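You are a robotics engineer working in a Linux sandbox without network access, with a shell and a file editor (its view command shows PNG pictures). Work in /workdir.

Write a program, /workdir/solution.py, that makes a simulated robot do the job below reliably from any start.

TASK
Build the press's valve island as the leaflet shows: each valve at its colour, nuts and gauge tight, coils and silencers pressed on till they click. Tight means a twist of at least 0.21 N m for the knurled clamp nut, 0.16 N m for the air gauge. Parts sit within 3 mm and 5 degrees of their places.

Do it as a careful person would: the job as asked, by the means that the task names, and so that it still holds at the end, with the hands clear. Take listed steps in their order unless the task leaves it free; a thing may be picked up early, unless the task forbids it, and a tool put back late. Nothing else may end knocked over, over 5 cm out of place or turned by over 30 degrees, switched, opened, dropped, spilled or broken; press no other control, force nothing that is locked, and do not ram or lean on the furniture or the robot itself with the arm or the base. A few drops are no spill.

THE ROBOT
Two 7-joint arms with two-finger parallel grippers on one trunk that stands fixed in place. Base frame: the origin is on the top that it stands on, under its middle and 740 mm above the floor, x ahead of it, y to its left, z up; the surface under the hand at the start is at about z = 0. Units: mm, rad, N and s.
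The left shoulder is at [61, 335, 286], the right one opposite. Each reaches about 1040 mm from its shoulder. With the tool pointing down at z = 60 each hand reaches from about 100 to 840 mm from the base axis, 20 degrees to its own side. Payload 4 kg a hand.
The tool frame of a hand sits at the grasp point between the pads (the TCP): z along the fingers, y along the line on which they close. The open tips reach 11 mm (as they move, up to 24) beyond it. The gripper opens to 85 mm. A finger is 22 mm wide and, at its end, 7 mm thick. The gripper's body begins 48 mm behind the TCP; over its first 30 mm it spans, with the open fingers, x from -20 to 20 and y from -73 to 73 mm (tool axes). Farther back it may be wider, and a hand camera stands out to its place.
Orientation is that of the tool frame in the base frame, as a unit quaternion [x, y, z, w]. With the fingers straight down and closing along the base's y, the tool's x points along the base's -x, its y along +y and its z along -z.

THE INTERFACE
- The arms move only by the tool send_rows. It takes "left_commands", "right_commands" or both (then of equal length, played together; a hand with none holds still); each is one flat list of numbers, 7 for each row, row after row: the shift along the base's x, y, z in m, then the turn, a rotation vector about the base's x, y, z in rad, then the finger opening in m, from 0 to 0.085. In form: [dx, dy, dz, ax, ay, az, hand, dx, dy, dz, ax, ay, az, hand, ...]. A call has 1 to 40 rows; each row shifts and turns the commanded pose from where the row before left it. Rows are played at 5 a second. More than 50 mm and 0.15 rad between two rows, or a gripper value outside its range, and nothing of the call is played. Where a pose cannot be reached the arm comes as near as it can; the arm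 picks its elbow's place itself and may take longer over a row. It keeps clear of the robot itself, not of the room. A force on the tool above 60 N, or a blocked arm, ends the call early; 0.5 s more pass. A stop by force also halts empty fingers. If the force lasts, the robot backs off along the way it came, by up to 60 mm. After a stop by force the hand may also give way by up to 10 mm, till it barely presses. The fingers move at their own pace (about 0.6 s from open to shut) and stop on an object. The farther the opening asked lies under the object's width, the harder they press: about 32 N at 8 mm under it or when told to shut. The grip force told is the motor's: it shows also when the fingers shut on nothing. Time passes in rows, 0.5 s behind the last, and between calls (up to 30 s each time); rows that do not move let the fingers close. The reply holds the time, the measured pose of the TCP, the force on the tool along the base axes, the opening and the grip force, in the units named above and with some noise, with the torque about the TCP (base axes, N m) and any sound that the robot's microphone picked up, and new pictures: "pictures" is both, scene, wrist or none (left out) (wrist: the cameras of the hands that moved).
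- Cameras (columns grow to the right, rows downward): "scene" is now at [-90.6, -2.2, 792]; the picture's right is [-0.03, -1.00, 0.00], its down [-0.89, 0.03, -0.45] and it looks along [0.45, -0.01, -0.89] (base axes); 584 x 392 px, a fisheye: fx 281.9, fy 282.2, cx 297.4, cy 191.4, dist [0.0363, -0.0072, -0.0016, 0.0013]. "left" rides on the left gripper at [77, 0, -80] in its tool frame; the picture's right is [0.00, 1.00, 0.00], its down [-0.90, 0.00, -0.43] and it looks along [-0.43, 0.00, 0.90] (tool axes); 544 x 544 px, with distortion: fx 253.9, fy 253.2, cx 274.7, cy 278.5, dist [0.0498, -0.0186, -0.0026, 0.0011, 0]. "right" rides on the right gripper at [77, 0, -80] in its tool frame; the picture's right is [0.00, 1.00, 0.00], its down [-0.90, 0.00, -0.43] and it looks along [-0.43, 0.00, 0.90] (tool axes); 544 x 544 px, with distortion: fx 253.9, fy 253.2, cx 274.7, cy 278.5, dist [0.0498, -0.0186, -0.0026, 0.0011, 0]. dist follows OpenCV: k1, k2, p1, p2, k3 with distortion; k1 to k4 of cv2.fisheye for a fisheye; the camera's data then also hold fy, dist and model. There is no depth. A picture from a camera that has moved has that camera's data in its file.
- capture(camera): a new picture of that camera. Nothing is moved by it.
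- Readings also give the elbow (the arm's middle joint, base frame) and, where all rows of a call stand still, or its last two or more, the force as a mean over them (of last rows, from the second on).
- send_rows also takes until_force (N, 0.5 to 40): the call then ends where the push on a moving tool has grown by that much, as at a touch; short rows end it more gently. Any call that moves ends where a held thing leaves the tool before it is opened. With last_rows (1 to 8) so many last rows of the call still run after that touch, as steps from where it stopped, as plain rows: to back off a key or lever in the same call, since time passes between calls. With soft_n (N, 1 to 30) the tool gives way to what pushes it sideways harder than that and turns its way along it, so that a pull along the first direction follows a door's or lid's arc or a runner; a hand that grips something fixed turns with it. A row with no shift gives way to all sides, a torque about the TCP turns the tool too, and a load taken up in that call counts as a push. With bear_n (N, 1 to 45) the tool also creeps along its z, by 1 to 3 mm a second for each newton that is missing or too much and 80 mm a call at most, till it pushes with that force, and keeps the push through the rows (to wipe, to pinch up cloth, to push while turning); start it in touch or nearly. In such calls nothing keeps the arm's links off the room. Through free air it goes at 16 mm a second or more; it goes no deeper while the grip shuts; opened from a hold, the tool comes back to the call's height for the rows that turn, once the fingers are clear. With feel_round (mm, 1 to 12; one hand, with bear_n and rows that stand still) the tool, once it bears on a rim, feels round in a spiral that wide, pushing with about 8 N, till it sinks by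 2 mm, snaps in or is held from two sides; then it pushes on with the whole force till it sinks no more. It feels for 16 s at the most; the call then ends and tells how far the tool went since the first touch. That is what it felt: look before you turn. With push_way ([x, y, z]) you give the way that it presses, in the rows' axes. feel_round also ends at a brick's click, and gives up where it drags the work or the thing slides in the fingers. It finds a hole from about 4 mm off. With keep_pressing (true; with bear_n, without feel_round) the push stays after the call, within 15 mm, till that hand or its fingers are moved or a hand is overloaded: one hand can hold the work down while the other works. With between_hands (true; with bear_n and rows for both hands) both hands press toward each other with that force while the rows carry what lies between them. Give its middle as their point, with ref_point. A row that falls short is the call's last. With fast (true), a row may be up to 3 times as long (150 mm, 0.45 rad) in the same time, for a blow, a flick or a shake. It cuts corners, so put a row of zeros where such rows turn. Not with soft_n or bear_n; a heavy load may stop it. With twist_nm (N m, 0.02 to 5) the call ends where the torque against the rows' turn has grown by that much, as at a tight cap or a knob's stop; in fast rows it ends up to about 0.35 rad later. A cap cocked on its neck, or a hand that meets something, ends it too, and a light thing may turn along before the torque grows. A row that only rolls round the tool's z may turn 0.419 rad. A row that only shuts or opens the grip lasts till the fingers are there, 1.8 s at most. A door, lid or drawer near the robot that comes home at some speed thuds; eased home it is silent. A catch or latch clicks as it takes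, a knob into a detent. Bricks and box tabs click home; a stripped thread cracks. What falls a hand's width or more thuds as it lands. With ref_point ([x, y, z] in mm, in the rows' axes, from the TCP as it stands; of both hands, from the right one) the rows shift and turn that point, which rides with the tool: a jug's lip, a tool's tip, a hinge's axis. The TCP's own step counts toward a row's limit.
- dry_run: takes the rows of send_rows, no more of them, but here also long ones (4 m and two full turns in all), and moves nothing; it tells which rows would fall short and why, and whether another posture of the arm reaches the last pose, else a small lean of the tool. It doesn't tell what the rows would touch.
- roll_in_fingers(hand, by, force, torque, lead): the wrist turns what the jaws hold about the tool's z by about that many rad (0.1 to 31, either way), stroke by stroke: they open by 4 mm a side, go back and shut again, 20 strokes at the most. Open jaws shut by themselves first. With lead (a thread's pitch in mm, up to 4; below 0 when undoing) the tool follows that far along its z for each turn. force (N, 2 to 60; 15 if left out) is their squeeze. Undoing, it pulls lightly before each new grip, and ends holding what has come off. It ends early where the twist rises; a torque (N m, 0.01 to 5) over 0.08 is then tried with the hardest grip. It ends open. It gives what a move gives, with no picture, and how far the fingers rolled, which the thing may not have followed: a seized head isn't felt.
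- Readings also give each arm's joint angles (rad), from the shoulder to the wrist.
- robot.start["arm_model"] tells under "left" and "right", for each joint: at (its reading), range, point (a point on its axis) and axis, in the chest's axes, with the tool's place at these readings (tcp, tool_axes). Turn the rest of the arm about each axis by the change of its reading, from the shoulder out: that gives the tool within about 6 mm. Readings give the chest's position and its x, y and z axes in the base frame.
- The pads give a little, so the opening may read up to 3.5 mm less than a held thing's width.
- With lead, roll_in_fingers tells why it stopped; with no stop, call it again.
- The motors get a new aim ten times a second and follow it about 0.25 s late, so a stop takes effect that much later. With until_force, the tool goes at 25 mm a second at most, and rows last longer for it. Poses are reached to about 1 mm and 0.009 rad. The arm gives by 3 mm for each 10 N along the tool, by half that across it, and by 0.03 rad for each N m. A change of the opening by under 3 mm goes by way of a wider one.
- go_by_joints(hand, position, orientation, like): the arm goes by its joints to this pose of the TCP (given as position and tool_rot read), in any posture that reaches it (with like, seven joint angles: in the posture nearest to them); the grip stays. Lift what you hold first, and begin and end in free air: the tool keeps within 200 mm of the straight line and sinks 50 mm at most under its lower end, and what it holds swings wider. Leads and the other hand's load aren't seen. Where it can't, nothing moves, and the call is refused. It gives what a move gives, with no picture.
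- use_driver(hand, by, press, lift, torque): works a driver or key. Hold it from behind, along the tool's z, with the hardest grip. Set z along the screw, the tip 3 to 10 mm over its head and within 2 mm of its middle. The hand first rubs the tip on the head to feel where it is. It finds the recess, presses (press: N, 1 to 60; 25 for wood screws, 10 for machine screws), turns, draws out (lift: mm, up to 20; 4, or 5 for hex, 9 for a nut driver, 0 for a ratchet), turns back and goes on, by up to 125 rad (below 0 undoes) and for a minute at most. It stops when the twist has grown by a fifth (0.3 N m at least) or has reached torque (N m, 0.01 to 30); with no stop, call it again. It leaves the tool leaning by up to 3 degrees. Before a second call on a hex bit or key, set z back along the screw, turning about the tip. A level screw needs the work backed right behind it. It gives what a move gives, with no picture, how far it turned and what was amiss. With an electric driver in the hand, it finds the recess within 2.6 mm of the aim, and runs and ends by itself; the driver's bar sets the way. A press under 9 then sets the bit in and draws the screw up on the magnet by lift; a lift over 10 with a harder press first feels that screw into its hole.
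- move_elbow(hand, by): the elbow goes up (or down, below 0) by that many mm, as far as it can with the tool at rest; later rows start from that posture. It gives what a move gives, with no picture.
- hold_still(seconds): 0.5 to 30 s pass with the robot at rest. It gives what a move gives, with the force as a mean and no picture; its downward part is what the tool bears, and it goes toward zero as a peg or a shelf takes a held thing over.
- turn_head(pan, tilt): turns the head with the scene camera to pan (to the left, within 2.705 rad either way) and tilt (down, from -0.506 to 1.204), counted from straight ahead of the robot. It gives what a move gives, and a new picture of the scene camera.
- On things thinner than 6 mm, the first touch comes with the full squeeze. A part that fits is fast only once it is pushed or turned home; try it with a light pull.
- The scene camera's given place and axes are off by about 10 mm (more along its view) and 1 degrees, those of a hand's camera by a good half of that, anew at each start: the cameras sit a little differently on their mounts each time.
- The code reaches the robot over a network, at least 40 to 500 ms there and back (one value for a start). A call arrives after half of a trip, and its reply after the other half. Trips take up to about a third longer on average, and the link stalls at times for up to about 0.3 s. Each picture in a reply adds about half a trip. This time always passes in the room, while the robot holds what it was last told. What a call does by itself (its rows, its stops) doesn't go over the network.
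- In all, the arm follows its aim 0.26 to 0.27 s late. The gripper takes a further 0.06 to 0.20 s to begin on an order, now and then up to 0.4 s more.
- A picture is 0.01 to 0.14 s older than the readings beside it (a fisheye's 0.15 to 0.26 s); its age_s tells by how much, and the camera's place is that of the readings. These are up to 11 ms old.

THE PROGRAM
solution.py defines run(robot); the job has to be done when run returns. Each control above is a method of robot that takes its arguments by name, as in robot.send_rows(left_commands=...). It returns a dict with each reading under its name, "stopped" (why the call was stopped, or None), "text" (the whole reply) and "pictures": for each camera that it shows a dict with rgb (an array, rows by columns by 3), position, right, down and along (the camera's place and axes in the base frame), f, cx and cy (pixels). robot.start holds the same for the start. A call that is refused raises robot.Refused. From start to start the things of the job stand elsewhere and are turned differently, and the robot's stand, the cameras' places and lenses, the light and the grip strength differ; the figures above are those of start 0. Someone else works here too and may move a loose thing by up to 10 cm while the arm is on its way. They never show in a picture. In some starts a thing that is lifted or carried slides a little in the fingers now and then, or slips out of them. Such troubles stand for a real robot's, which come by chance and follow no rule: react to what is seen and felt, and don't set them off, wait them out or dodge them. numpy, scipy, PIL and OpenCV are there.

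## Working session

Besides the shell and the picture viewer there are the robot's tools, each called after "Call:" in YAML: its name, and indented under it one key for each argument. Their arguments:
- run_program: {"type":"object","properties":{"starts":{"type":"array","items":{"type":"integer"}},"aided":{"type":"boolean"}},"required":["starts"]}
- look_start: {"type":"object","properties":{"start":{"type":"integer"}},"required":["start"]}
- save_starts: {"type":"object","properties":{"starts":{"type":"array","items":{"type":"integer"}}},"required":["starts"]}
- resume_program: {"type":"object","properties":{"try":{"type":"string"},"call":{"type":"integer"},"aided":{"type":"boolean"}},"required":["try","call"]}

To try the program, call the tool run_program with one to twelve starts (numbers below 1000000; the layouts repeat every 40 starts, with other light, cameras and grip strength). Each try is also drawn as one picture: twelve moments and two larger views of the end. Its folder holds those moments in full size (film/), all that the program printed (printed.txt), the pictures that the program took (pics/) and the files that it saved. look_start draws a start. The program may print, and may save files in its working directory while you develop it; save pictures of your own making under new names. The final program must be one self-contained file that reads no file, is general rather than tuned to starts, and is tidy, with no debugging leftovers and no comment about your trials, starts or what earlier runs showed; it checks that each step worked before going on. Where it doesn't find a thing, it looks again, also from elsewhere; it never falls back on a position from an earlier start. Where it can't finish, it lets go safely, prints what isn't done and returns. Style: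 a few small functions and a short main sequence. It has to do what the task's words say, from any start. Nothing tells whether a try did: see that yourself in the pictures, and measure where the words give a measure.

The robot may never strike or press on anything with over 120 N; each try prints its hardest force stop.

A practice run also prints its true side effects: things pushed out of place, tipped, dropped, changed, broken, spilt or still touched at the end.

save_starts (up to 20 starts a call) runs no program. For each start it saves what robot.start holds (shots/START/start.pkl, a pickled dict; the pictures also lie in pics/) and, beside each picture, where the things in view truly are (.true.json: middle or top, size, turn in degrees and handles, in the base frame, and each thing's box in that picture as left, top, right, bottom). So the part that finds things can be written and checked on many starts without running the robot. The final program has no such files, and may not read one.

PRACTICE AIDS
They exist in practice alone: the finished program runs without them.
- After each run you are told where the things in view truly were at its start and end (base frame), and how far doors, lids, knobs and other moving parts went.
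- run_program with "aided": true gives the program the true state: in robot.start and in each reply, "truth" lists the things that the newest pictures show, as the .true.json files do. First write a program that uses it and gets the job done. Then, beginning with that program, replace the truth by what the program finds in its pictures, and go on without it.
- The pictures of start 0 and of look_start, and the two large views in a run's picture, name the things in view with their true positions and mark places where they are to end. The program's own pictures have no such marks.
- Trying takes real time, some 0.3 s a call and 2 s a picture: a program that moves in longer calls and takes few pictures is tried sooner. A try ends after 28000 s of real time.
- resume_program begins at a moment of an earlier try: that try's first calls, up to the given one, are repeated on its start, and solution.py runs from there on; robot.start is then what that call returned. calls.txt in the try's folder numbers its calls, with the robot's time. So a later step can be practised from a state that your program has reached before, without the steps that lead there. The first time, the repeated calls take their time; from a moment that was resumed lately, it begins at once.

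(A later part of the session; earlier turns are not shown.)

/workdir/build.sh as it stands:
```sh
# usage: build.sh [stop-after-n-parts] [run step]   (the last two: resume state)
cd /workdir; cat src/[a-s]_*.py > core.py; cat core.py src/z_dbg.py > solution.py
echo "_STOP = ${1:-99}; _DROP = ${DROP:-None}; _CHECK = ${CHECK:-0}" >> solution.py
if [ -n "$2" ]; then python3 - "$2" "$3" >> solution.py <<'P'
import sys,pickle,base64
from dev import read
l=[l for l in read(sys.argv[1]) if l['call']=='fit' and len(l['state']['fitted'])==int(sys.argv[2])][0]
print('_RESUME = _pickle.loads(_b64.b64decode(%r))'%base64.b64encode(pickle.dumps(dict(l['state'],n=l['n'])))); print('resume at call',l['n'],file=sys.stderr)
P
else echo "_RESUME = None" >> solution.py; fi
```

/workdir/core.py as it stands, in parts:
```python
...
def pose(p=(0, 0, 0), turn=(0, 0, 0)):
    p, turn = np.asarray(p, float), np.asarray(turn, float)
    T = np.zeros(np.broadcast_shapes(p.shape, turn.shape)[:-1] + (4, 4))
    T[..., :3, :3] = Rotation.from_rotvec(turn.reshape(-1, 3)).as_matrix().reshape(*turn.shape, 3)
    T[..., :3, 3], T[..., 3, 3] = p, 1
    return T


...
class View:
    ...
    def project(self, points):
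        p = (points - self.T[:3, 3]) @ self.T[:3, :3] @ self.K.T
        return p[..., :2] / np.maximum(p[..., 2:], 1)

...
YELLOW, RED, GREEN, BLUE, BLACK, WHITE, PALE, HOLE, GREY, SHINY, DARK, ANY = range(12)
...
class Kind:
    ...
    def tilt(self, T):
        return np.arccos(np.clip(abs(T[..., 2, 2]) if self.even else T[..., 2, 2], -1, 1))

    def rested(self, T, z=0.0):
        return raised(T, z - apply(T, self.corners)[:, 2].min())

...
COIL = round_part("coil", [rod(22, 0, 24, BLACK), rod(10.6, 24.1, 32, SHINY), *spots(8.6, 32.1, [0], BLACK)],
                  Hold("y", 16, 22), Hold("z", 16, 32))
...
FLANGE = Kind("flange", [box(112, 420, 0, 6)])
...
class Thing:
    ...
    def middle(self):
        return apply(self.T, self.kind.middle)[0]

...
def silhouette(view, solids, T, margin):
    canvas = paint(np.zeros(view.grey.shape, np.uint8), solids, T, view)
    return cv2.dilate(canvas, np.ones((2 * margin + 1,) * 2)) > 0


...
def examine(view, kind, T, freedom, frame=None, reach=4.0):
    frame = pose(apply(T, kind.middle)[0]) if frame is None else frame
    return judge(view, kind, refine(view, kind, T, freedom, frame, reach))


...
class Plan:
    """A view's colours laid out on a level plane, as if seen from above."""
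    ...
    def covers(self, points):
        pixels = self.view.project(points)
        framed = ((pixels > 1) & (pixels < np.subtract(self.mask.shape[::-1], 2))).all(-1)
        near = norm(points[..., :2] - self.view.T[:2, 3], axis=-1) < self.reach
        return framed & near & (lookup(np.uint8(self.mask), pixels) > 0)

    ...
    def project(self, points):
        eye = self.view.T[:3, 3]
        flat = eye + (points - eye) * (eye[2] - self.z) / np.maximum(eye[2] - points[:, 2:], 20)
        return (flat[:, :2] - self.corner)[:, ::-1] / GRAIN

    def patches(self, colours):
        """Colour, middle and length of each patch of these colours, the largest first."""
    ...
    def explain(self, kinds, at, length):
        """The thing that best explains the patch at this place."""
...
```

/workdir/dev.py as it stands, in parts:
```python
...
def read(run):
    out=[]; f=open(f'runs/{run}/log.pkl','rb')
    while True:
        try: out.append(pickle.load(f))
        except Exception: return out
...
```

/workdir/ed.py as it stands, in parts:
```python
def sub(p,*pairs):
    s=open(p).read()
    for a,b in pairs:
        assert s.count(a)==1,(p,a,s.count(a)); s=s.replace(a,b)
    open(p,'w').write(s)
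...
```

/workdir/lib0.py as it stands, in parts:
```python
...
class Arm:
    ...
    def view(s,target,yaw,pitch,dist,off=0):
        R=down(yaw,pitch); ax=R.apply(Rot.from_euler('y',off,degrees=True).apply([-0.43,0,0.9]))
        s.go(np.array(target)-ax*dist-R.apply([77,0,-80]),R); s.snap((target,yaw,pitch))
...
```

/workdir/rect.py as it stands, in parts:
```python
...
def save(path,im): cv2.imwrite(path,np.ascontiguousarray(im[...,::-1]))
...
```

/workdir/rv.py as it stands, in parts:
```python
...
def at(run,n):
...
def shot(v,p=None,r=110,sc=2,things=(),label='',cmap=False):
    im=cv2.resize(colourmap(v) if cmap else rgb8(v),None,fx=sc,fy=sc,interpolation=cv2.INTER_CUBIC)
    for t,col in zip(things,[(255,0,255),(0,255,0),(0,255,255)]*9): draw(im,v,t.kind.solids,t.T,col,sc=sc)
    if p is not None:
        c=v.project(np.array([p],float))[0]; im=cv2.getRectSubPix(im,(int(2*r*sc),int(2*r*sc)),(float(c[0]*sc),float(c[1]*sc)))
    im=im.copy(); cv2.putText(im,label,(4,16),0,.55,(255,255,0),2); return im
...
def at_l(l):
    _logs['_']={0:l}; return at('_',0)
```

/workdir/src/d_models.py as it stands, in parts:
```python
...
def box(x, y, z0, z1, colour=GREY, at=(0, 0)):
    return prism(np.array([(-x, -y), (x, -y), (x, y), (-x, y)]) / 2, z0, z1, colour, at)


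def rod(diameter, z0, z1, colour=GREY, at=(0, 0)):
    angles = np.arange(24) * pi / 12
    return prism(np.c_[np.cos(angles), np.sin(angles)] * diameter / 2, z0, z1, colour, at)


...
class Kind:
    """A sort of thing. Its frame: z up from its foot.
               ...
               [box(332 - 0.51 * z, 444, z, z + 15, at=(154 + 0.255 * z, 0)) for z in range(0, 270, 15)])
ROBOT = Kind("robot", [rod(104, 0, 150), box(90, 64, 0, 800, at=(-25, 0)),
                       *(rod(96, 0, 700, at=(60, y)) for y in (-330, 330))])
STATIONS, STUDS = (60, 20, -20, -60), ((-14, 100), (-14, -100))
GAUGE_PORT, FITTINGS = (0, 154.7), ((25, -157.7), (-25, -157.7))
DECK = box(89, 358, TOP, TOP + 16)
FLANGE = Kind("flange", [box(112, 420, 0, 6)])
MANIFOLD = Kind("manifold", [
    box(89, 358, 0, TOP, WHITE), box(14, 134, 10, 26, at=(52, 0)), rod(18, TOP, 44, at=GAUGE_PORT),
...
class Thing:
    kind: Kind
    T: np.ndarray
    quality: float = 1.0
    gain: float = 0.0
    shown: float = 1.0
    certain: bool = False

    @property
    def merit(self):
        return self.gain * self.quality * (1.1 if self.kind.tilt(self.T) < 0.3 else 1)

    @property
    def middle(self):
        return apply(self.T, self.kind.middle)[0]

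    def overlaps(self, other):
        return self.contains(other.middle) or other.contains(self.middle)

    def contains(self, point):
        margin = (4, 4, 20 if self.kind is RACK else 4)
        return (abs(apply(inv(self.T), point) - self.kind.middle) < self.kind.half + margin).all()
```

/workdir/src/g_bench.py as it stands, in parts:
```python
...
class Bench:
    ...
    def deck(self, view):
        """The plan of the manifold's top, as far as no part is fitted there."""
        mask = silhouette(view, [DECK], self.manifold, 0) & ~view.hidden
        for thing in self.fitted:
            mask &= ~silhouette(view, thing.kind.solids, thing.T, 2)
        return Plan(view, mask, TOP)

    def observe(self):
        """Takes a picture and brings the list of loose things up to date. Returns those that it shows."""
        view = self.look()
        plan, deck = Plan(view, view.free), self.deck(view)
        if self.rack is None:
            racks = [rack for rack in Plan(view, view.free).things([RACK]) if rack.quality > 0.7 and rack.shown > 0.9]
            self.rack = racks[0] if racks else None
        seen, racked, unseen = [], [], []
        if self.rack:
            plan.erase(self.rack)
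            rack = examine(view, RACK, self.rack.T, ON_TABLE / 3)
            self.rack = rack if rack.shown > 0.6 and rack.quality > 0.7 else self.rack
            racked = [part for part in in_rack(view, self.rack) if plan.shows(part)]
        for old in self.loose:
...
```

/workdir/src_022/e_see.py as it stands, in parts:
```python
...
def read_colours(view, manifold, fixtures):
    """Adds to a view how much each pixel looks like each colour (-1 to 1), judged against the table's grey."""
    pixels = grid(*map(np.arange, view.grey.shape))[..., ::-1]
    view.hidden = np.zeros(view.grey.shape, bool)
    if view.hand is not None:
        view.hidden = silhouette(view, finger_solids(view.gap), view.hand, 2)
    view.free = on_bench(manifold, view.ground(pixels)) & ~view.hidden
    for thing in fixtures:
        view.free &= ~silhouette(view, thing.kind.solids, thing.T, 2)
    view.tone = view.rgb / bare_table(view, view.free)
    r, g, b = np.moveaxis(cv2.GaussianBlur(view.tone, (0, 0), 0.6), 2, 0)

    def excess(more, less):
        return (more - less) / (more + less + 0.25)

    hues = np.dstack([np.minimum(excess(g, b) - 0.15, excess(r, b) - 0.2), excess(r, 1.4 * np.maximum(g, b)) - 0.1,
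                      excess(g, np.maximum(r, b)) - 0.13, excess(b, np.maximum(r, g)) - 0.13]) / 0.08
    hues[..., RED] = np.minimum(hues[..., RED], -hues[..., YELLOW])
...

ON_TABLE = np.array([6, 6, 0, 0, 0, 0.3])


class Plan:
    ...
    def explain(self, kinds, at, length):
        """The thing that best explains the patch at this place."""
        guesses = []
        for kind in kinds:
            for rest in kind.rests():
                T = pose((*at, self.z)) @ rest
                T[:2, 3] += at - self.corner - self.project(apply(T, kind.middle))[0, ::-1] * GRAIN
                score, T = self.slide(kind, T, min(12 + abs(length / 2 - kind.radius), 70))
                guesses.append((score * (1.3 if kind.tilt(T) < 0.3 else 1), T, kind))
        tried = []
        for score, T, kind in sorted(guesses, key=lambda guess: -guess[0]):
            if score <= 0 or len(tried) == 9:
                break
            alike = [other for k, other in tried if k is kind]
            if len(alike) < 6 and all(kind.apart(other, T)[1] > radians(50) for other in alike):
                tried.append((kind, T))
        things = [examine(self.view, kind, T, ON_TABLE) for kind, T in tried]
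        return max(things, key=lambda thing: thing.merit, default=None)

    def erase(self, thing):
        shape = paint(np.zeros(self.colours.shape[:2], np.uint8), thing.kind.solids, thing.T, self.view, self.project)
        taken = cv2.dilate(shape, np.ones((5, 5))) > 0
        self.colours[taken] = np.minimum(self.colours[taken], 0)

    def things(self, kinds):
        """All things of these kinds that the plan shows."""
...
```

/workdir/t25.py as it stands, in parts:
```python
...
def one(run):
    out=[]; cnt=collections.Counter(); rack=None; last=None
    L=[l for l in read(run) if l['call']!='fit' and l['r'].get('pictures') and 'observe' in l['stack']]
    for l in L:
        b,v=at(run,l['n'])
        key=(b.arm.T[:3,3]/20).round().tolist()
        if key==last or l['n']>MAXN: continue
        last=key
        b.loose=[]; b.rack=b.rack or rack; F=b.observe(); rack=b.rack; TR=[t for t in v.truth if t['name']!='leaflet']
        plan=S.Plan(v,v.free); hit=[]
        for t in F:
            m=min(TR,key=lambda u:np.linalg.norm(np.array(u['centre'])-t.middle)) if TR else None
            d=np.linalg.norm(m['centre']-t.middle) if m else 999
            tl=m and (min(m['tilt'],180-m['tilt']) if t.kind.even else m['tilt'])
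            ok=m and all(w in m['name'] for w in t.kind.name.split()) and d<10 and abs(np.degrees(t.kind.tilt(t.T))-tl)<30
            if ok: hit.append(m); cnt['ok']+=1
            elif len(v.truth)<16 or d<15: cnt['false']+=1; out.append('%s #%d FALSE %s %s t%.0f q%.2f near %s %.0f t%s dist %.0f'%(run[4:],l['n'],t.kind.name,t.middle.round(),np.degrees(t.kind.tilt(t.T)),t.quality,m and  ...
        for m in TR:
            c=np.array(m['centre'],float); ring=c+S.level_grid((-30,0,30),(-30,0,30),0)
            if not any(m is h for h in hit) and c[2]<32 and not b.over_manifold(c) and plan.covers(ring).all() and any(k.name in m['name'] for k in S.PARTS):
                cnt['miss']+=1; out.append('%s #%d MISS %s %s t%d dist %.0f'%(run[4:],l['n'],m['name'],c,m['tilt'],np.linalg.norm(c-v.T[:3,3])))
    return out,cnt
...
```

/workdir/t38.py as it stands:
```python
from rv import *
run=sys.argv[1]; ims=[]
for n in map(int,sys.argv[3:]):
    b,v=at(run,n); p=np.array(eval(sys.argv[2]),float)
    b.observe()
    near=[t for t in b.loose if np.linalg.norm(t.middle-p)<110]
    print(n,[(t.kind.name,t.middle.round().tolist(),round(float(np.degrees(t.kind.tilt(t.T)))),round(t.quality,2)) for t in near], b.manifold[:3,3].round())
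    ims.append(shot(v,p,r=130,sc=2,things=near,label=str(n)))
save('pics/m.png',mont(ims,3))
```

View /workdir/pics/m.png

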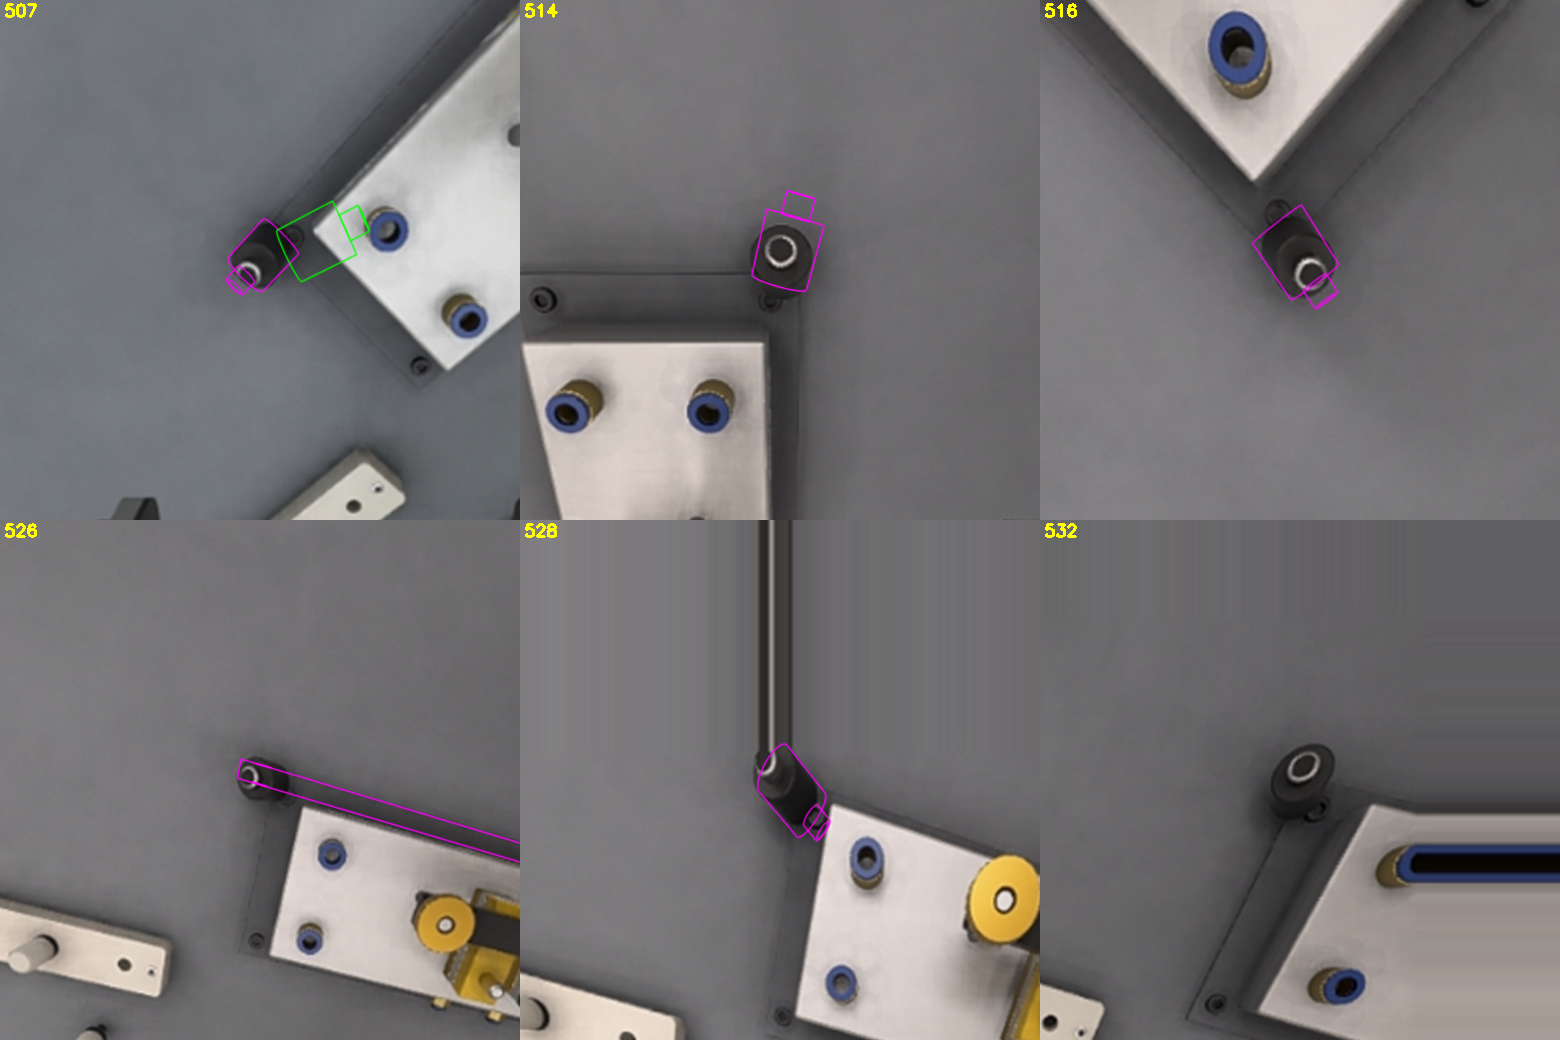

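```bash
cd /workdir && cat > t52.py <<'P'
from rv import *
for s in (40,42,43,47,49,51,56,57,62,66,67,69):
    vals=[]
    for l in read('022_start%d'%s):
        if l['call']=='send_rows' and l['r'].get('pictures') and 'observe' in l['stack'] and l['n']<70:
            b,v=at_l(l); fl=S.silhouette(v,S.FLANGE.solids,b.manifold,0)&v.free
            if fl.sum()>300: vals.append(v.tone[fl].mean(1))
    print(s,np.percentile(np.concatenate(vals),(2,10,50,90)).round(2).tolist(),end=' ')
print()
ASKEW=np.array([6,6,2,.25,.25,.3])
for n in (502,507,514,516,518,520,522,524,526,528):
    b,v=at('022_start62',n); out=[]
    up=S.pose((224,-155,2))
    for fr in (S.ON_TABLE,ASKEW):
        t=S.examine(v,S.COIL,up,fr); t=S.examine(v,S.COIL,t.T,fr); out.append('up %s t%.0f q%.2f m%.0f'%(t.middle.round(),np.degrees(S.COIL.tilt(t.T)),t.quality,t.merit))
    t=S.Plan(v,v.free).explain([S.COIL],np.array([222.,-158]),30); out.append('best %s t%.0f q%.2f m%.0f'%(t.middle.round(),np.degrees(S.COIL.tilt(t.T)),t.quality,t.merit))
    px=v.project(np.array([[222.,-160,20]]))[0].astype(int).clip(5,538); print(n,*out,'%.2f'%np.median(v.tone[px[1]-4:px[1]+5,px[0]-4:px[0]+5]),sep=' | ')
P
python3 t52.py
```

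```text
40 [0.35, 0.51, 0.74, 0.94] 42 [0.41, 0.53, 0.74, 0.94] 43 [0.38, 0.53, 0.7, 0.92] 47 [0.4, 0.54, 0.73, 0.95] 49 [0.38, 0.52, 0.73, 0.95] 51 [0.45, 0.56, 0.75, 0.95] 56 [0.38, 0.53, 0.78, 0.98] 57 [0.4, 0.55, 0.77, 0.96] 62 [0.4, 0.55, 0.78, 0.95] 66 [0.42, 0.53, 0.71, 0.96] 67 [0.36, 0.55, 0.8, 0.97] 69 [0.32, 0.53, 0.77, 0.95] 
502 | up [ 222. -158.   18.] t0 q0.88 m656 | up [ 222. -158.   16.] t19 q0.92 m784 | best [ 220. -163.   11.] t90 q0.94 m855 | 0.38
507 | up [ 223. -157.   18.] t0 q0.60 m247 | up [ 224. -157.   15.] t22 q0.91 m797 | best [ 224. -152.   11.] t90 q0.63 m475 | 0.45Traceback (most recent call last):
  File "/workdir/t52.py", line 16, in <module>
    t=S.Plan(v,v.free).explain([S.COIL],np.array([222.,-158]),30); out.append('best %s t%.0f q%.2f m%.0f'%(t.middle.round(),np.degrees(S.COIL.tilt(t.T)),t.quality,t.merit))
                                                                                                           ^^^^^^^^
AttributeError: 'NoneType' object has no attribute 'middle'
```

```bash
cd /workdir && python3 - <<'P'
from ed import sub
sub('src/e_see.py',
 ('''ON_TABLE = np.array([6, 6, 0, 0, 0, 0.3])
''','''ON_TABLE, PROPPED = np.array([[6, 6, 0, 0, 0, 0.3], [6, 6, 2, 0.4, 0.4, 0.3]])
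'''),
 ('''        things = [examine(self.view, kind, T, ON_TABLE) for kind, T in tried]
        return max(things, key=lambda thing: thing.merit, default=None)

    def erase(self, thing):
''','''        things = sorted((examine(self.view, kind, T, ON_TABLE) for kind, T in tried), key=lambda thing: -thing.merit)
        if things and 0.4 < things[0].quality < 0.8:
            leaning = (examine(self.view, thing.kind, thing.T, PROPPED) for thing in things[:4])
            things += [thing for thing in leaning if thing.quality > 0.8 and thing.merit > 1.4 * things[0].merit]
        return max(things, key=lambda thing: thing.merit, default=None)

    def erase(self, thing, colours=slice(None)):
'''),
 ('''        self.colours[taken] = np.minimum(self.colours[taken], 0)
''','''        self.colours[taken, colours] = np.minimum(self.colours[taken, colours], 0)
'''))
sub('src/g_bench.py',
 ('''        plan, deck = Plan(view, view.free), self.deck(view)
''','''        plan, deck = Plan(view, view.free), self.deck(view)
        plan.erase(Thing(FLANGE, self.manifold), BLACK)
'''))
P
sh build.sh; python3 t38.py 022_start62 "(224,-156,19)" 507 514 516 518 520 522 524 526 528 | sed 's/np.float64//g'
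```

```text
507 [('coil', [224.0, -159.0, 11.0], 90, (0.77)), ('coil', [235.0, -126.0, 45.0], 90, (0.36))] [275.  50.   0.]
514 [('coil', [221.0, -162.0, 11.0], 90, (0.92))] [275.  50.   0.]
516 [('coil', [223.0, -157.0, 11.0], 90, (0.72))] [275.  50.   0.]
518 [('coil', [221.0, -162.0, 11.0], 90, (0.46))] [275.  50.   0.]
520 [('coil', [221.0, -162.0, 11.0], 90, (0.46))] [275.  50.   0.]
522 [('coil', [224.0, -158.0, 11.0], 90, (0.69))] [275.  50.   0.]
524 [('coil', [221.0, -162.0, 11.0], 90, (0.46))] [275.  50.   0.]
526 [('coil', [224.0, -157.0, 15.0], 24, (0.92))] [275.  50.   0.]
528 [('coil', [220.0, -158.0, 11.0], 90, (0.79))] [275.  50.   0.]
```

```bash
cd /workdir && python3 - <<'P'
from rv import *
ims=[];ims2=[]
for n in (507,514,516,518,520,524):
    b,v=at('022_start62',n); p=np.array([224,-156,19.])
    ims.append(shot(v,p,r=65,sc=2,label=str(n),cmap=True))
    v.rgb=(v.tone*128).clip(0,255); ims2.append(shot(v,p,r=65,sc=2))
    plan=S.Plan(v,v.free); plan.erase(S.Thing(S.FLANGE,b.manifold),S.BLACK)
    print(n,[(c,a.round(),round(l)) for c,a,l in plan.patches([S.BLACK]) if np.linalg.norm(a-p[:2])<50])
    for fr in (S.ON_TABLE,S.PROPPED):
        t=S.examine(v,S.COIL,S.pose((224,-155,0)),fr); print('   up %s t%.0f q%.2f m%.0f'%(t.middle.round(),np.degrees(S.COIL.tilt(t.T)),t.quality,t.merit),end='')
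    print()
save('pics/m.png',mont(ims+ims2,6))
P
```

```text
507 []
   up [ 223. -157.   16.] t0 q0.61 m252   up [ 224. -157.   15.] t22 q0.90 m777
514 []
   up [ 224. -157.   16.] t0 q0.67 m332   up [ 224. -154.   18.] t10 q0.70 m395
516 [(4, array([ 213., -158.]), 17)]
   up [ 224. -153.   16.] t0 q0.48 m189   up [ 224. -156.   18.] t15 q0.59 m298
518 []
   up [ 223. -152.   16.] t0 q0.53 m202   up [ 224. -155.   19.] t14 q0.69 m393
520 [(4, array([ 215., -158.]), 31)]
   up [ 225. -153.   16.] t0 q0.51 m202   up [ 223. -155.   17.] t11 q0.66 m360
524 []
   up [ 224. -152.   16.] t0 q0.53 m197   up [ 224. -154.   18.] t10 q0.66 m358
```

View /workdir/pics/m.png

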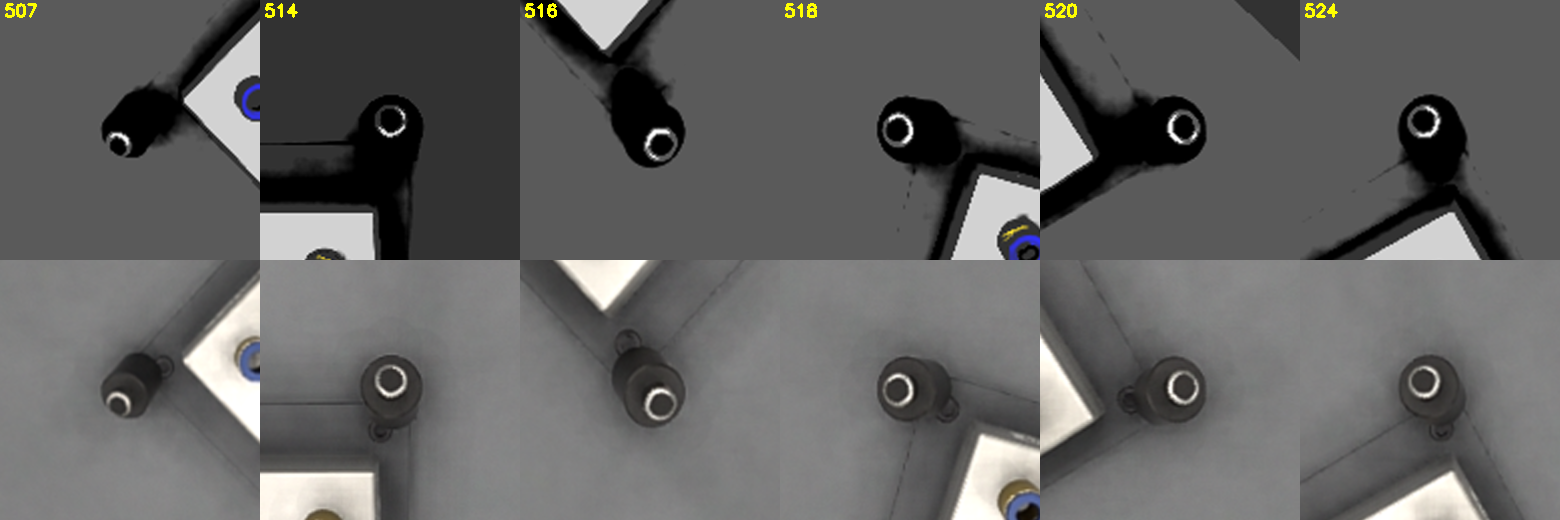

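```bash
cd /workdir && python3 - <<'P'
from ed import sub
sub('src/e_see.py',
 ('''        if things and 0.4 < things[0].quality < 0.8:
            leaning = (examine(self.view, thing.kind, thing.T, PROPPED) for thing in things[:4])
            things += [thing for thing in leaning if thing.quality > 0.8 and thing.merit > 1.4 * things[0].merit]
''','''        if things and 0.4 < things[0].quality < 0.8:
            leaning = (examine(self.view, thing.kind, thing.T, PROPPED, reach=8) for thing in things[:4])
            things += [thing for thing in leaning if thing.quality > 0.8 and thing.merit > 1.4 * things[0].merit]
'''))
sub('src/g_bench.py',('Thing(FLANGE, self.manifold), BLACK','Thing(SHADE, self.manifold), BLACK'))
sub('src/d_models.py',('''FLANGE = Kind("flange", [box(112, 420, 0, 6)])
''','''FLANGE, SHADE = Kind("flange", [box(112, 420, 0, 6)]), Kind("the manifold's shade", [box(104, 374, 0, 0)])
'''))
P
sh build.sh; python3 t38.py 022_start62 "(224,-156,19)" 507 514 516 518 520 522 524 526 528 | sed 's/np.float64//g'; python3 - <<'P'
from rv import *
for n in (507,514,516,518,520,524):
    b,v=at('022_start62',n); print(n,end='')
    for reach in (4,8,12):
        t=S.examine(v,S.COIL,S.pose((224,-155,0)),S.PROPPED,reach=reach); print('   %s t%.0f q%.2f m%.0f'%(t.middle.round(),np.degrees(S.COIL.tilt(t.T)),t.quality,t.merit),end='')
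    t=S.examine(v,S.COIL,S.pose((224,-156,19),(0.1,-0.42,0))@S.pose((0,0,-16)),S.PROPPED); print('  | %s t%.0f q%.2f m%.0f'%(t.middle.round(),np.degrees(S.COIL.tilt(t.T)),t.quality,t.merit))
P
```

```text
507 [('coil', [223.0, -152.0, 15.0], 166, (0.9)), ('coil', [235.0, -126.0, 45.0], 90, (0.36))] [275.  50.   0.]
514 [('coil', [221.0, -162.0, 11.0], 90, (0.92))] [275.  50.   0.]
516 [('coil', [223.0, -157.0, 11.0], 90, (0.72))] [275.  50.   0.]
518 [('coil', [224.0, -156.0, 17.0], 166, (0.8))] [275.  50.   0.]
520 [('coil', [221.0, -162.0, 11.0], 90, (0.46))] [275.  50.   0.]
522 [('coil', [224.0, -157.0, 17.0], 159, (0.82))] [275.  50.   0.]
524 [('coil', [221.0, -162.0, 11.0], 90, (0.46))] [275.  50.   0.]
526 [('coil', [224.0, -158.0, 11.0], 90, (0.8))] [275.  50.   0.]
528 [('coil', [224.0, -152.0, 11.0], 90, (0.62))] [275.  50.   0.]
507   [ 224. -157.   15.] t22 q0.90 m777   [ 224. -157.   15.] t22 q0.90 m790   [ 224. -157.   15.] t22 q0.90 m774  | [ 226. -155.   19.] t43 q0.48 m196
514   [ 224. -154.   18.] t10 q0.70 m395   [ 224. -155.   15.] t22 q0.87 m820   [ 224. -155.   15.] t21 q0.87 m777  | [ 226. -156.   19.] t42 q0.50 m157
516   [ 224. -156.   18.] t15 q0.59 m298   [ 224. -156.   15.] t22 q0.94 m959   [ 224. -156.   15.] t21 q0.95 m955  | [ 224. -155.   19.] t19 q0.44 m135
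518   [ 224. -155.   19.] t14 q0.69 m393   [ 224. -155.   15.] t21 q0.87 m793   [ 224. -155.   15.] t22 q0.87 m788  | [ 224. -155.   20.] t15 q0.66 m351
520   [ 223. -155.   17.] t11 q0.66 m360   [ 223. -156.   15.] t22 q0.85 m747   [ 223. -156.   15.] t22 q0.86 m770  | [ 226. -156.   18.] t46 q0.51 m190
524   [ 224. -154.   18.] t10 q0.66 m358   [ 224. -155.   15.] t22 q0.89 m803   [ 224. -155.   15.] t22 q0.89 m805  | [ 222. -155.   19.] t16 q0.58 m226
```

```bash
cd /workdir && python3 - <<'P'
from rv import *
old=S.examine
for n in (507,514,516,520,524):
    b,v=at('022_start62',n); p=np.array([224,-156.])
    plan=S.Plan(v,v.free); plan.erase(S.Thing(S.SHADE,b.manifold),S.BLACK)
    ps=[(c,a,l) for c,a,l in plan.patches([S.BLACK]) if np.linalg.norm(a-p)<50]; print(n,[(a.round(),round(l)) for c,a,l in ps],plan.covers(np.array([[[224,-156,15.]]])), v.T[:3,3].round(), v.free.mean().round(2))
    def ex(view,kind,T,fr,**k):
        t=old(view,kind,T,fr,**k); print('   %s%s %d,%d t%.0f q%.2f m%.0f;'%('*' if k else '',kind.name[-5:],*t.middle[:2],np.degrees(kind.tilt(t.T)),t.quality,t.merit),end=''); return t
    S.examine=ex
    if ps: plan.explain([k for k in S.PARTS if S.BLACK in k.colours and ps[0][2]>.4*k.radius],ps[0][1],ps[0][2]); print()
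    S.examine=old
P
```

```text
507 [(array([ 227., -152.]), 43)] [[ True]] [ 210. -111.  251.] 0.53
   coil 223,-156 t0 q0.60 m252;   coil 224,-159 t90 q0.76 m511;   coil 229,-151 t90 q0.57 m296;   coil 223,-151 t90 q0.77 m492;   coil 222,-154 t180 q0.72 m421;   coil 220,-150 t90 q0.50 m244;   gauge 227,-137 t90 q0.24 m8;   encer 219,-149 t180 q0.44 m89;   gauge 231,-150 t180 q0.37 m31;   *coil 223,-157 t102 q0.72 m537;   *coil 223,-149 t73 q0.73 m474;   *coil 223,-152 t166 q0.90 m750;   *coil 227,-151 t74 q0.45 m176;
514 [] [[False]] [ 220. -178.  215.] 0.25
516 [(array([ 225., -152.]), 42)] [[ True]] [ 232. -151.  215.] 0.61
   coil 224,-153 t0 q0.50 m218;   coil 223,-157 t90 q0.72 m471;   coil 224,-149 t90 q0.71 m448;   coil 220,-153 t90 q0.49 m168;   coil 224,-156 t180 q0.71 m379;   coil 228,-156 t90 q0.51 m184;   encer 223,-149 t180 q0.55 m161;   gauge 216,-147 t180 q0.16 m-28;   gauge 219,-144 t90 q0.35 m111;   *coil 224,-155 t133 q0.67 m553;   *coil 224,-149 t93 q0.68 m415;   *coil 223,-157 t166 q0.69 m414;   *coil 223,-155 t13 q0.58 m292;
520 [(array([ 224., -151.]), 51)] [[ True]] [ 234. -171.  215.] 0.38
   coil 224,-152 t0 q0.50 m197;   coil 226,-148 t90 q0.57 m290;   coil 222,-152 t90 q0.48 m170;   coil 222,-155 t90 q0.55 m286;   coil 228,-155 t90 q0.44 m149;   coil 223,-157 t180 q0.71 m379;   gauge 225,-146 t180 q0.29 m11;   encer 232,-152 t180 q0.31 m39;   p bar 278,-75 t0 q0.00 m-0;   *coil 224,-159 t175 q0.48 m154;   *coil 225,-148 t136 q0.69 m551;   *coil 223,-154 t42 q0.61 m495;   *coil 222,-155 t11 q0.62 m324;
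524 [(array([ 226., -151.]), 41)] [[ True]] [ 212. -176.  215.] 0.5
   coil 223,-151 t0 q0.53 m194;   coil 223,-156 t180 q0.67 m351;   coil 224,-150 t90 q0.63 m301;   coil 228,-152 t90 q0.57 m230;   coil 221,-149 t90 q0.55 m217;   coil 224,-155 t90 q0.47 m203;   encer 226,-157 t180 q0.65 m161;   gauge 232,-134 t180 q0.31 m-74;   encer 226,-141 t90 q0.30 m19;   *coil 223,-156 t173 q0.79 m527;   *coil 225,-145 t86 q0.58 m276;   *coil 229,-152 t89 q0.55 m219;   *coil 224,-152 t111 q0.48 m154;
```

```bash
cd /workdir && python3 - <<'P'
from ed import sub
sub('src/e_see.py',
 ('''        things = sorted((examine(self.view, kind, T, ON_TABLE) for kind, T in tried), key=lambda thing: -thing.merit)
        if things and 0.4 < things[0].quality < 0.8:
            leaning = (examine(self.view, thing.kind, thing.T, PROPPED, reach=8) for thing in things[:4])
            things += [thing for thing in leaning if thing.quality > 0.8 and thing.merit > 1.4 * things[0].merit]
        return max(things, key=lambda thing: thing.merit, default=None)
''','''        best = Thing.best(examine(self.view, kind, T, ON_TABLE) for kind, T in tried)
        if best and 0.4 < best.quality < 0.8:
            tilted = [(kind, examine(self.view, kind, T, PROPPED, reach=10).T) for kind, T in tried]
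            leaning = Thing.best(examine(self.view, kind, T, PROPPED, reach=6) for kind, T in tilted)
            return leaning if leaning.quality > 0.8 and leaning.merit > 1.4 * best.merit else best
        return best
'''),
 ('''        view.free &= ~silhouette(view, thing.kind.solids, thing.T, 2)
''','''        below = [solid for solid in thing.kind.solids if solid.middle[2] < view.T[2, 3] + 50]
        view.free &= ~silhouette(view, below, thing.T, 2)
'''))
sub('src/d_models.py',('''ROBOT = Kind("robot", [rod(104, 0, 150), box(90, 64, 0, 800, at=(-25, 0)),
                       *(rod(96, 0, 700, at=(60, y)) for y in (-330, 330))])
''','''ROBOT = Kind("robot", [rod(104, 0, 150), *(box(90, 64, z, z + 50, at=(-25, 0)) for z in range(0, 800, 50)),
                       *(rod(96, z, z + 50, at=(60, y)) for y in (-330, 330) for z in range(0, 700, 50))])
'''),('''    @property
    def merit(self):''','''    @staticmethod
    def best(things):
        return max(things, key=lambda thing: thing.merit, default=None)

    @property
    def merit(self):'''))
P
sh build.sh; python3 t38.py 022_start62 "(224,-156,19)" 502 507 514 516 518 520 522 524 526 528 | sed 's/np.float64//g'; python3 - <<'P'
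from rv import *
ims=[]
for n in (514,520,524,32,39,535,539,542):
    b,v=at('022_start62',n); v.rgb=v.rgb*np.where(v.free,1,0.45)[...,None]; ims.append(shot(v,None,sc=.68,label=str(n)))
save('pics/m.png',mont(ims,4))
P
```

```text
502 [('coil', [220.0, -163.0, 11.0], 90, (0.93))] [275.  50.   0.]
507 [('coil', [224.0, -158.0, 10.0], 23, (0.91)), ('coil', [235.0, -126.0, 45.0], 90, (0.36))] [275.  50.   0.]
514 [('coil', [224.0, -155.0, 14.0], 22, (0.89))] [275.  50.   0.]
516 [('coil', [223.0, -157.0, 11.0], 90, (0.72))] [275.  50.   0.]
518 [('coil', [224.0, -155.0, 14.0], 22, (0.87))] [275.  50.   0.]
520 [('coil', [223.0, -156.0, 14.0], 22, (0.86))] [275.  50.   0.]
522 [('coil', [224.0, -156.0, 15.0], 22, (0.93))] [275.  50.   0.]
524 [('coil', [224.0, -155.0, 13.0], 22, (0.88))] [275.  50.   0.]
526 [('coil', [224.0, -158.0, 11.0], 90, (0.8))] [275.  50.   0.]
528 [('coil', [224.0, -152.0, 11.0], 90, (0.62))] [275.  50.   0.]
```

View /workdir/pics/m.png

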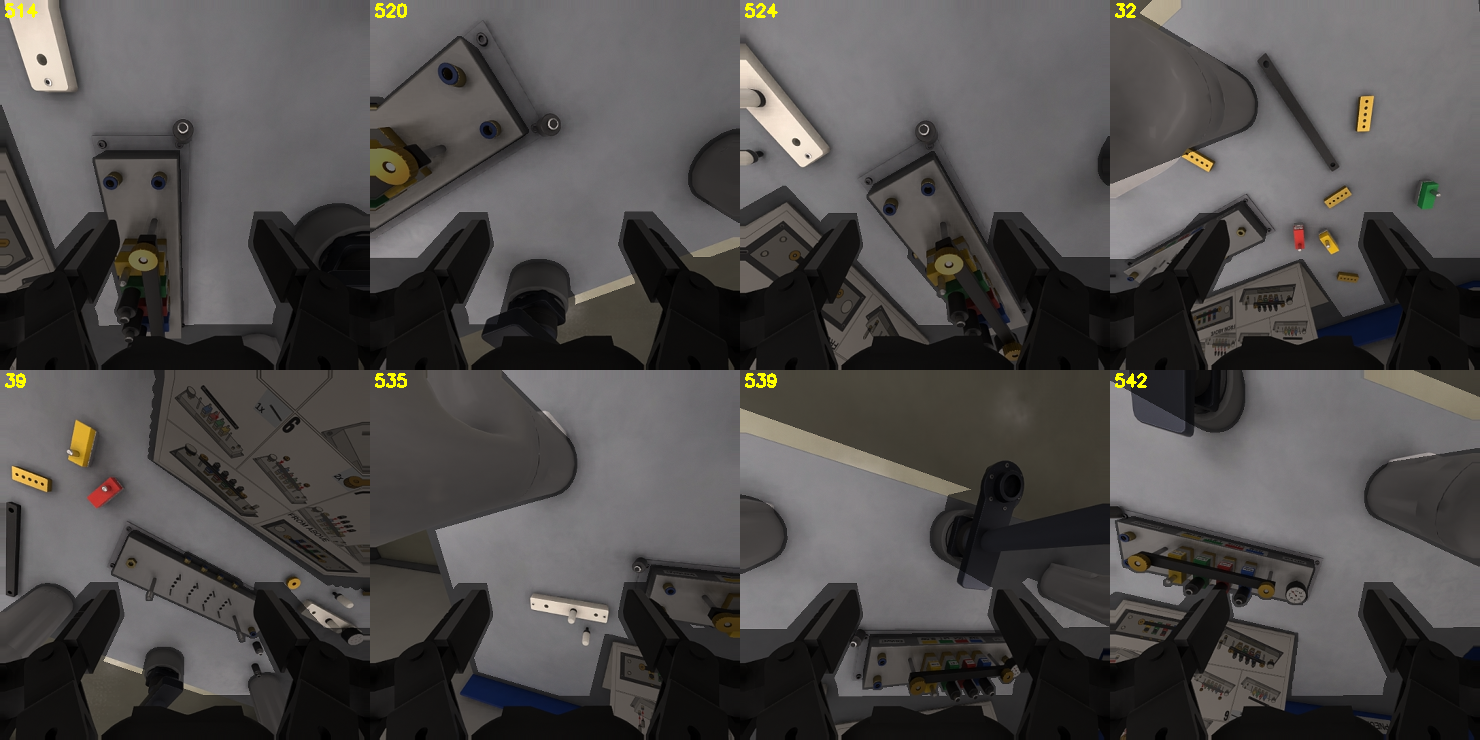

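```bash
cd /workdir && python3 - <<'P'
from ed import sub
sub('src/e_see.py',
 ('''            tilted = [(kind, examine(self.view, kind, T, PROPPED, reach=10).T) for kind, T in tried]
''','''            tilted = [(kind, kind.rested(examine(self.view, kind, T, PROPPED, reach=10).T, self.z)) for kind, T in tried]
'''),('[6, 6, 2, 0.4, 0.4, 0.3]','[6, 6, 0.5, 0.4, 0.4, 0.3]'))
sub('t25.py',("            if ok: hit.append(m); cnt['ok']+=1\n","""            if ok and 4<min(abs(np.degrees(t.kind.tilt(t.T)-t.kind.tilt(w))) for w in t.kind.ways): out.append('%s #%d LEAN %s t%.0f true %d q%.2f dist %.0f'%(run[4:],l['n'],t.kind.name,np.degrees(t.kind.tilt(t.T)),m['tilt'],t.quality,np.linalg.norm(t.middle-v.T[:3,3])))
            if ok: hit.append(m); cnt['ok']+=1
"""))
P
sh build.sh; python3 t38.py 022_start62 "(224,-156,19)" 507 514 516 518 520 522 524 | sed 's/np.float64//g'; time python3 t25.py '021_*' 260 > o1.txt 2>&1; grep -v '^$' o1.txt | cut -c1-130 | tail -50
```

```text
507 [('coil', [224.0, -156.0, 19.0], 21, (0.91)), ('coil', [235.0, -126.0, 45.0], 90, (0.36))] [275.  50.   0.]
514 [('coil', [224.0, -155.0, 19.0], 21, (0.88))] [275.  50.   0.]
516 [('coil', [223.0, -157.0, 11.0], 90, (0.72))] [275.  50.   0.]
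518 [('coil', [224.0, -155.0, 19.0], 21, (0.87))] [275.  50.   0.]
520 [('coil', [223.0, -156.0, 19.0], 22, (0.85))] [275.  50.   0.]
522 [('coil', [224.0, -156.0, 19.0], 21, (0.93))] [275.  50.   0.]
524 [('coil', [224.0, -156.0, 19.0], 22, (0.89))] [275.  50.   0.]
Still running in the background as job /tmp/bash_jobs.1000/ac7f3b60a274 (pid 10873).
```

```bash
cd /workdir; cat /tmp/bash_jobs.1000/ac7f3b60a274/rc 2>/dev/null; ps aux | grep t25 | head -4 | cut -c1-150; grep -v '^$' o1.txt | cut -c1-130 | tail -50
```

```text
0
agent    11022  0.0  0.0   4320  2644 ?        S    08:50   0:00 grep t25
start1 #33 FALSE throttle plate [396. 388.   6.] t0 q0.77 near yellow valve 25 t0 dist 445
start1 #33 FALSE red valve [425. 275.  24.] t0 q0.78 near red valve 11 t0 dist 476
start1 #33 FALSE clamp nut [129. 157.   7.] t0 q0.79 near throttle plate 17 t0 dist 437
start1 #33 MISS yellow valve [379. 391.  24.] t0 dist 420
start1 #112 FALSE green valve [278. 499.  24.] t0 q0.73 near green valve 10 t0 dist 288
start12 #32 FALSE clamp bar [460. 210.   9.] t90 q0.59 near black clamp bar 54 t0 dist 470
start12 #32 FALSE coil [283. 263.  11.] t90 q0.55 near red valve 26 t0 dist 361
start12 #38 FALSE coil [324. 131.  11.] t90 q0.74 near red valve 123 t0 dist 357
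start12 #87 FALSE red valve [268. 242.  11.] t90 q0.71 near red valve 15 t0 dist 268
start12 #119 FALSE throttle plate [283. 287.   6.] t0 q0.67 near yellow valve 23 t0 dist 279
start12 #119 MISS yellow valve [270. 282.  24.] t0 dist 256
start13 #39 FALSE blue valve [213. 468.  28.] t90 q0.88 near blue valve 15 t0 dist 420
start13 #39 FALSE coil [ 66. -69.  16.] t180 q0.56 near black coil 161 t0 dist 435
start13 #39 FALSE coil [263. 294.  11.] t90 q0.69 near red valve 32 t0 dist 387
start13 #41 FALSE coil [267. 296.  11.] t90 q0.68 near red valve 29 t0 dist 346
start13 #45 MISS white silencer [ 305. -220.   28.] t0 dist 371
start13 #107 FALSE coil [240. 294.  11.] t90 q0.62 near red valve 48 t0 dist 399
start19 #47 FALSE red valve [336. 390.  11.] t90 q0.81 near red valve 21 t0 dist 453
start20 #33 FALSE throttle plate [332. 530.   6.] t0 q0.77 near yellow valve 20 t0 dist 350
start20 #43 FALSE air gauge [ 359. -108.   18.] t0 q0.62 near knurled clamp nut 61 t0 dist 325
start20 #102 MISS black clamp bar [559. 433.   5.] t0 dist 219
start20 #120 FALSE blue valve [311. 441.  24.] t0 q0.67 near blue valve 10 t0 dist 270
start20 #141 MISS black clamp bar [559. 433.   5.] t0 dist 245
start20 #183 FALSE coil [465. 415.  11.] t90 q0.72 near black clamp bar 96 t0 dist 348
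start23 #51 FALSE coil [ 154. -399.   11.] t90 q0.99 near black coil 7 t0 dist 450
start23 #51 MISS black coil [ 158. -397.   16.] t0 dist 444
start25 #35 LEAN throttle plate t16 true 0 q0.94 dist 479
start25 #35 MISS black clamp bar [414. 266.   5.] t0 dist 406
start25 #47 MISS white silencer [ 383. -123.   24.] t0 dist 335
start25 #175 FALSE clamp bar [222.  75.   9.] t90 q0.90 near throttle plate 83 t0 dist 261
start26 #32 FALSE red valve [424. 179.  24.] t0 q0.80 near red valve 13 t0 dist 437
start26 #32 MISS red valve [412. 182.  24.] t0 dist 428
start26 #38 FALSE coil [324. 130.  11.] t90 q0.71 near red valve 103 t0 dist 357
start26 #88 FALSE red valve [423. 178.  24.] t0 q0.78 near red valve 12 t0 dist 297
start26 #144 MISS black clamp bar [495. 263.   5.] t0 dist 318
start26 #246 MISS black clamp bar [495. 263.   5.] t0 dist 227
start27 #55 FALSE coil [ 174. -249.   11.] t90 q0.75 near black coil 6 t0 dist 302
start27 #173 MISS black clamp bar [574. 387.   5.] t0 dist 243
start28 #33 FALSE coil [239. 243.  11.] t90 q0.57 near throttle plate 67 t0 dist 402
start28 #134 MISS yellow valve [362. 315.  24.] t0 dist 270
start28 #161 MISS yellow valve [362. 315.  24.] t0 dist 436
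start6 #38 FALSE coil [407. 249.  11.] t90 q0.84 near throttle plate 84 t0 dist 472
start6 #40 FALSE coil [399. 460.  11.] t90 q0.60 near blue valve 30 t0 dist 457
start6 #52 FALSE coil [ 177. -185.   16.] t180 q0.85 near black coil 9 t0 dist 383
start6 #52 MISS black coil [ 169. -181.   16.] t0 dist 388
start6 #77 MISS black clamp bar [409. 344.   5.] t0 dist 246
start6 #210 MISS black clamp bar [409. 344.   5.] t0 dist 251
Counter({'ok': 970, 'false': 29, 'miss': 17})
```

```bash
cd /workdir && mkdir -p base && cat src_022/[a-s]_*.py > base/core.py && cp t25.py rv.py dev.py base/ && ln -sfn /workdir/runs base/runs && cd base && (time timeout 570 python3 t25.py '021_*' 260 > ../o2.txt) 2>&1 | grep real; cd ..; tail -1 o2.txt; echo NEW; diff <(grep -v '^$' o2.txt | cut -d' ' -f1-4) <(grep -v '^$' o1.txt | cut -d' ' -f1-4) | grep '^[<>]'
```

```text
real	0m2.376s
NEW
> start1 #33 FALSE throttle
> start1 #33 FALSE red
> start1 #33 FALSE clamp
> start1 #33 MISS yellow
> start1 #112 FALSE green
> start12 #32 FALSE clamp
> start12 #32 FALSE coil
> start12 #38 FALSE coil
> start12 #87 FALSE red
> start12 #119 FALSE throttle
> start12 #119 MISS yellow
> start13 #39 FALSE blue
> start13 #39 FALSE coil
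> start13 #39 FALSE coil
> start13 #41 FALSE coil
> start13 #45 MISS white
> start13 #107 FALSE coil
> start19 #47 FALSE red
> start20 #33 FALSE throttle
> start20 #43 FALSE air
> start20 #102 MISS black
> start20 #120 FALSE blue
> start20 #141 MISS black
> start20 #183 FALSE coil
> start23 #51 FALSE coil
> start23 #51 MISS black
> start25 #35 LEAN throttle
> start25 #35 MISS black
> start25 #47 MISS white
> start25 #175 FALSE clamp
> start26 #32 FALSE red
> start26 #32 MISS red
> start26 #38 FALSE coil
> start26 #88 FALSE red
> start26 #144 MISS black
> start26 #246 MISS black
> start27 #55 FALSE coil
> start27 #173 MISS black
> start28 #33 FALSE coil
> start28 #134 MISS yellow
> start28 #161 MISS yellow
> start6 #38 FALSE coil
> start6 #40 FALSE coil
> start6 #52 FALSE coil
> start6 #52 MISS black
> start6 #77 MISS black
> start6 #210 MISS black
> Counter({'ok': 970, 'false': 29,
```

```bash
cd /workdir/base && python3 t25.py '021_*' 260 2>&1 | tail -4; cat dev.py | head -20
```

```text
                 ~~~~~~~~~~~~^^^^^^^^^^^^^^^^^^^^^^^^^^^^^^^^^^^^^^^^^^^^^^^^^^^^^^^^^^^^^^^^^^^^^
    raise value
FileNotFoundError: [Errno 2] No such file or directory: 'shots/0/start.pkl'
import pickle, numpy as np, cv2, sys
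from rect import grid as mont, save
def read(run):
    out=[]; f=open(f'runs/{run}/log.pkl','rb')
    while True:
        try: out.append(pickle.load(f))
        except Exception: return out
def pics(run):
    "list of (hand, reply) for the replies with pictures"
    return [(list(l['r']['pictures'])[0],l['r']) for l in read(run) if l['r'].get('pictures')]
def views(S,run):
    from scipy.spatial.transform import Rotation
    V=[]
    for h,r in pics(run):
        if h=='scene': v=S.View(r['pictures'][h])
        else: v=S.View(r['pictures'][h],S.pose(r[h+'_position'],Rotation.from_quat(r[h+'_tool_rot']).as_rotvec()),r[h+'_finger_gap'])
        v.name=h; v.truth=r.get('truth'); v.reply=r; V.append(v)
    return V
if __name__=='__main__':
    P=pics(sys.argv[1]); cols=int(sys.argv[2]); sc=float(sys.argv[3]); ims=[]
```

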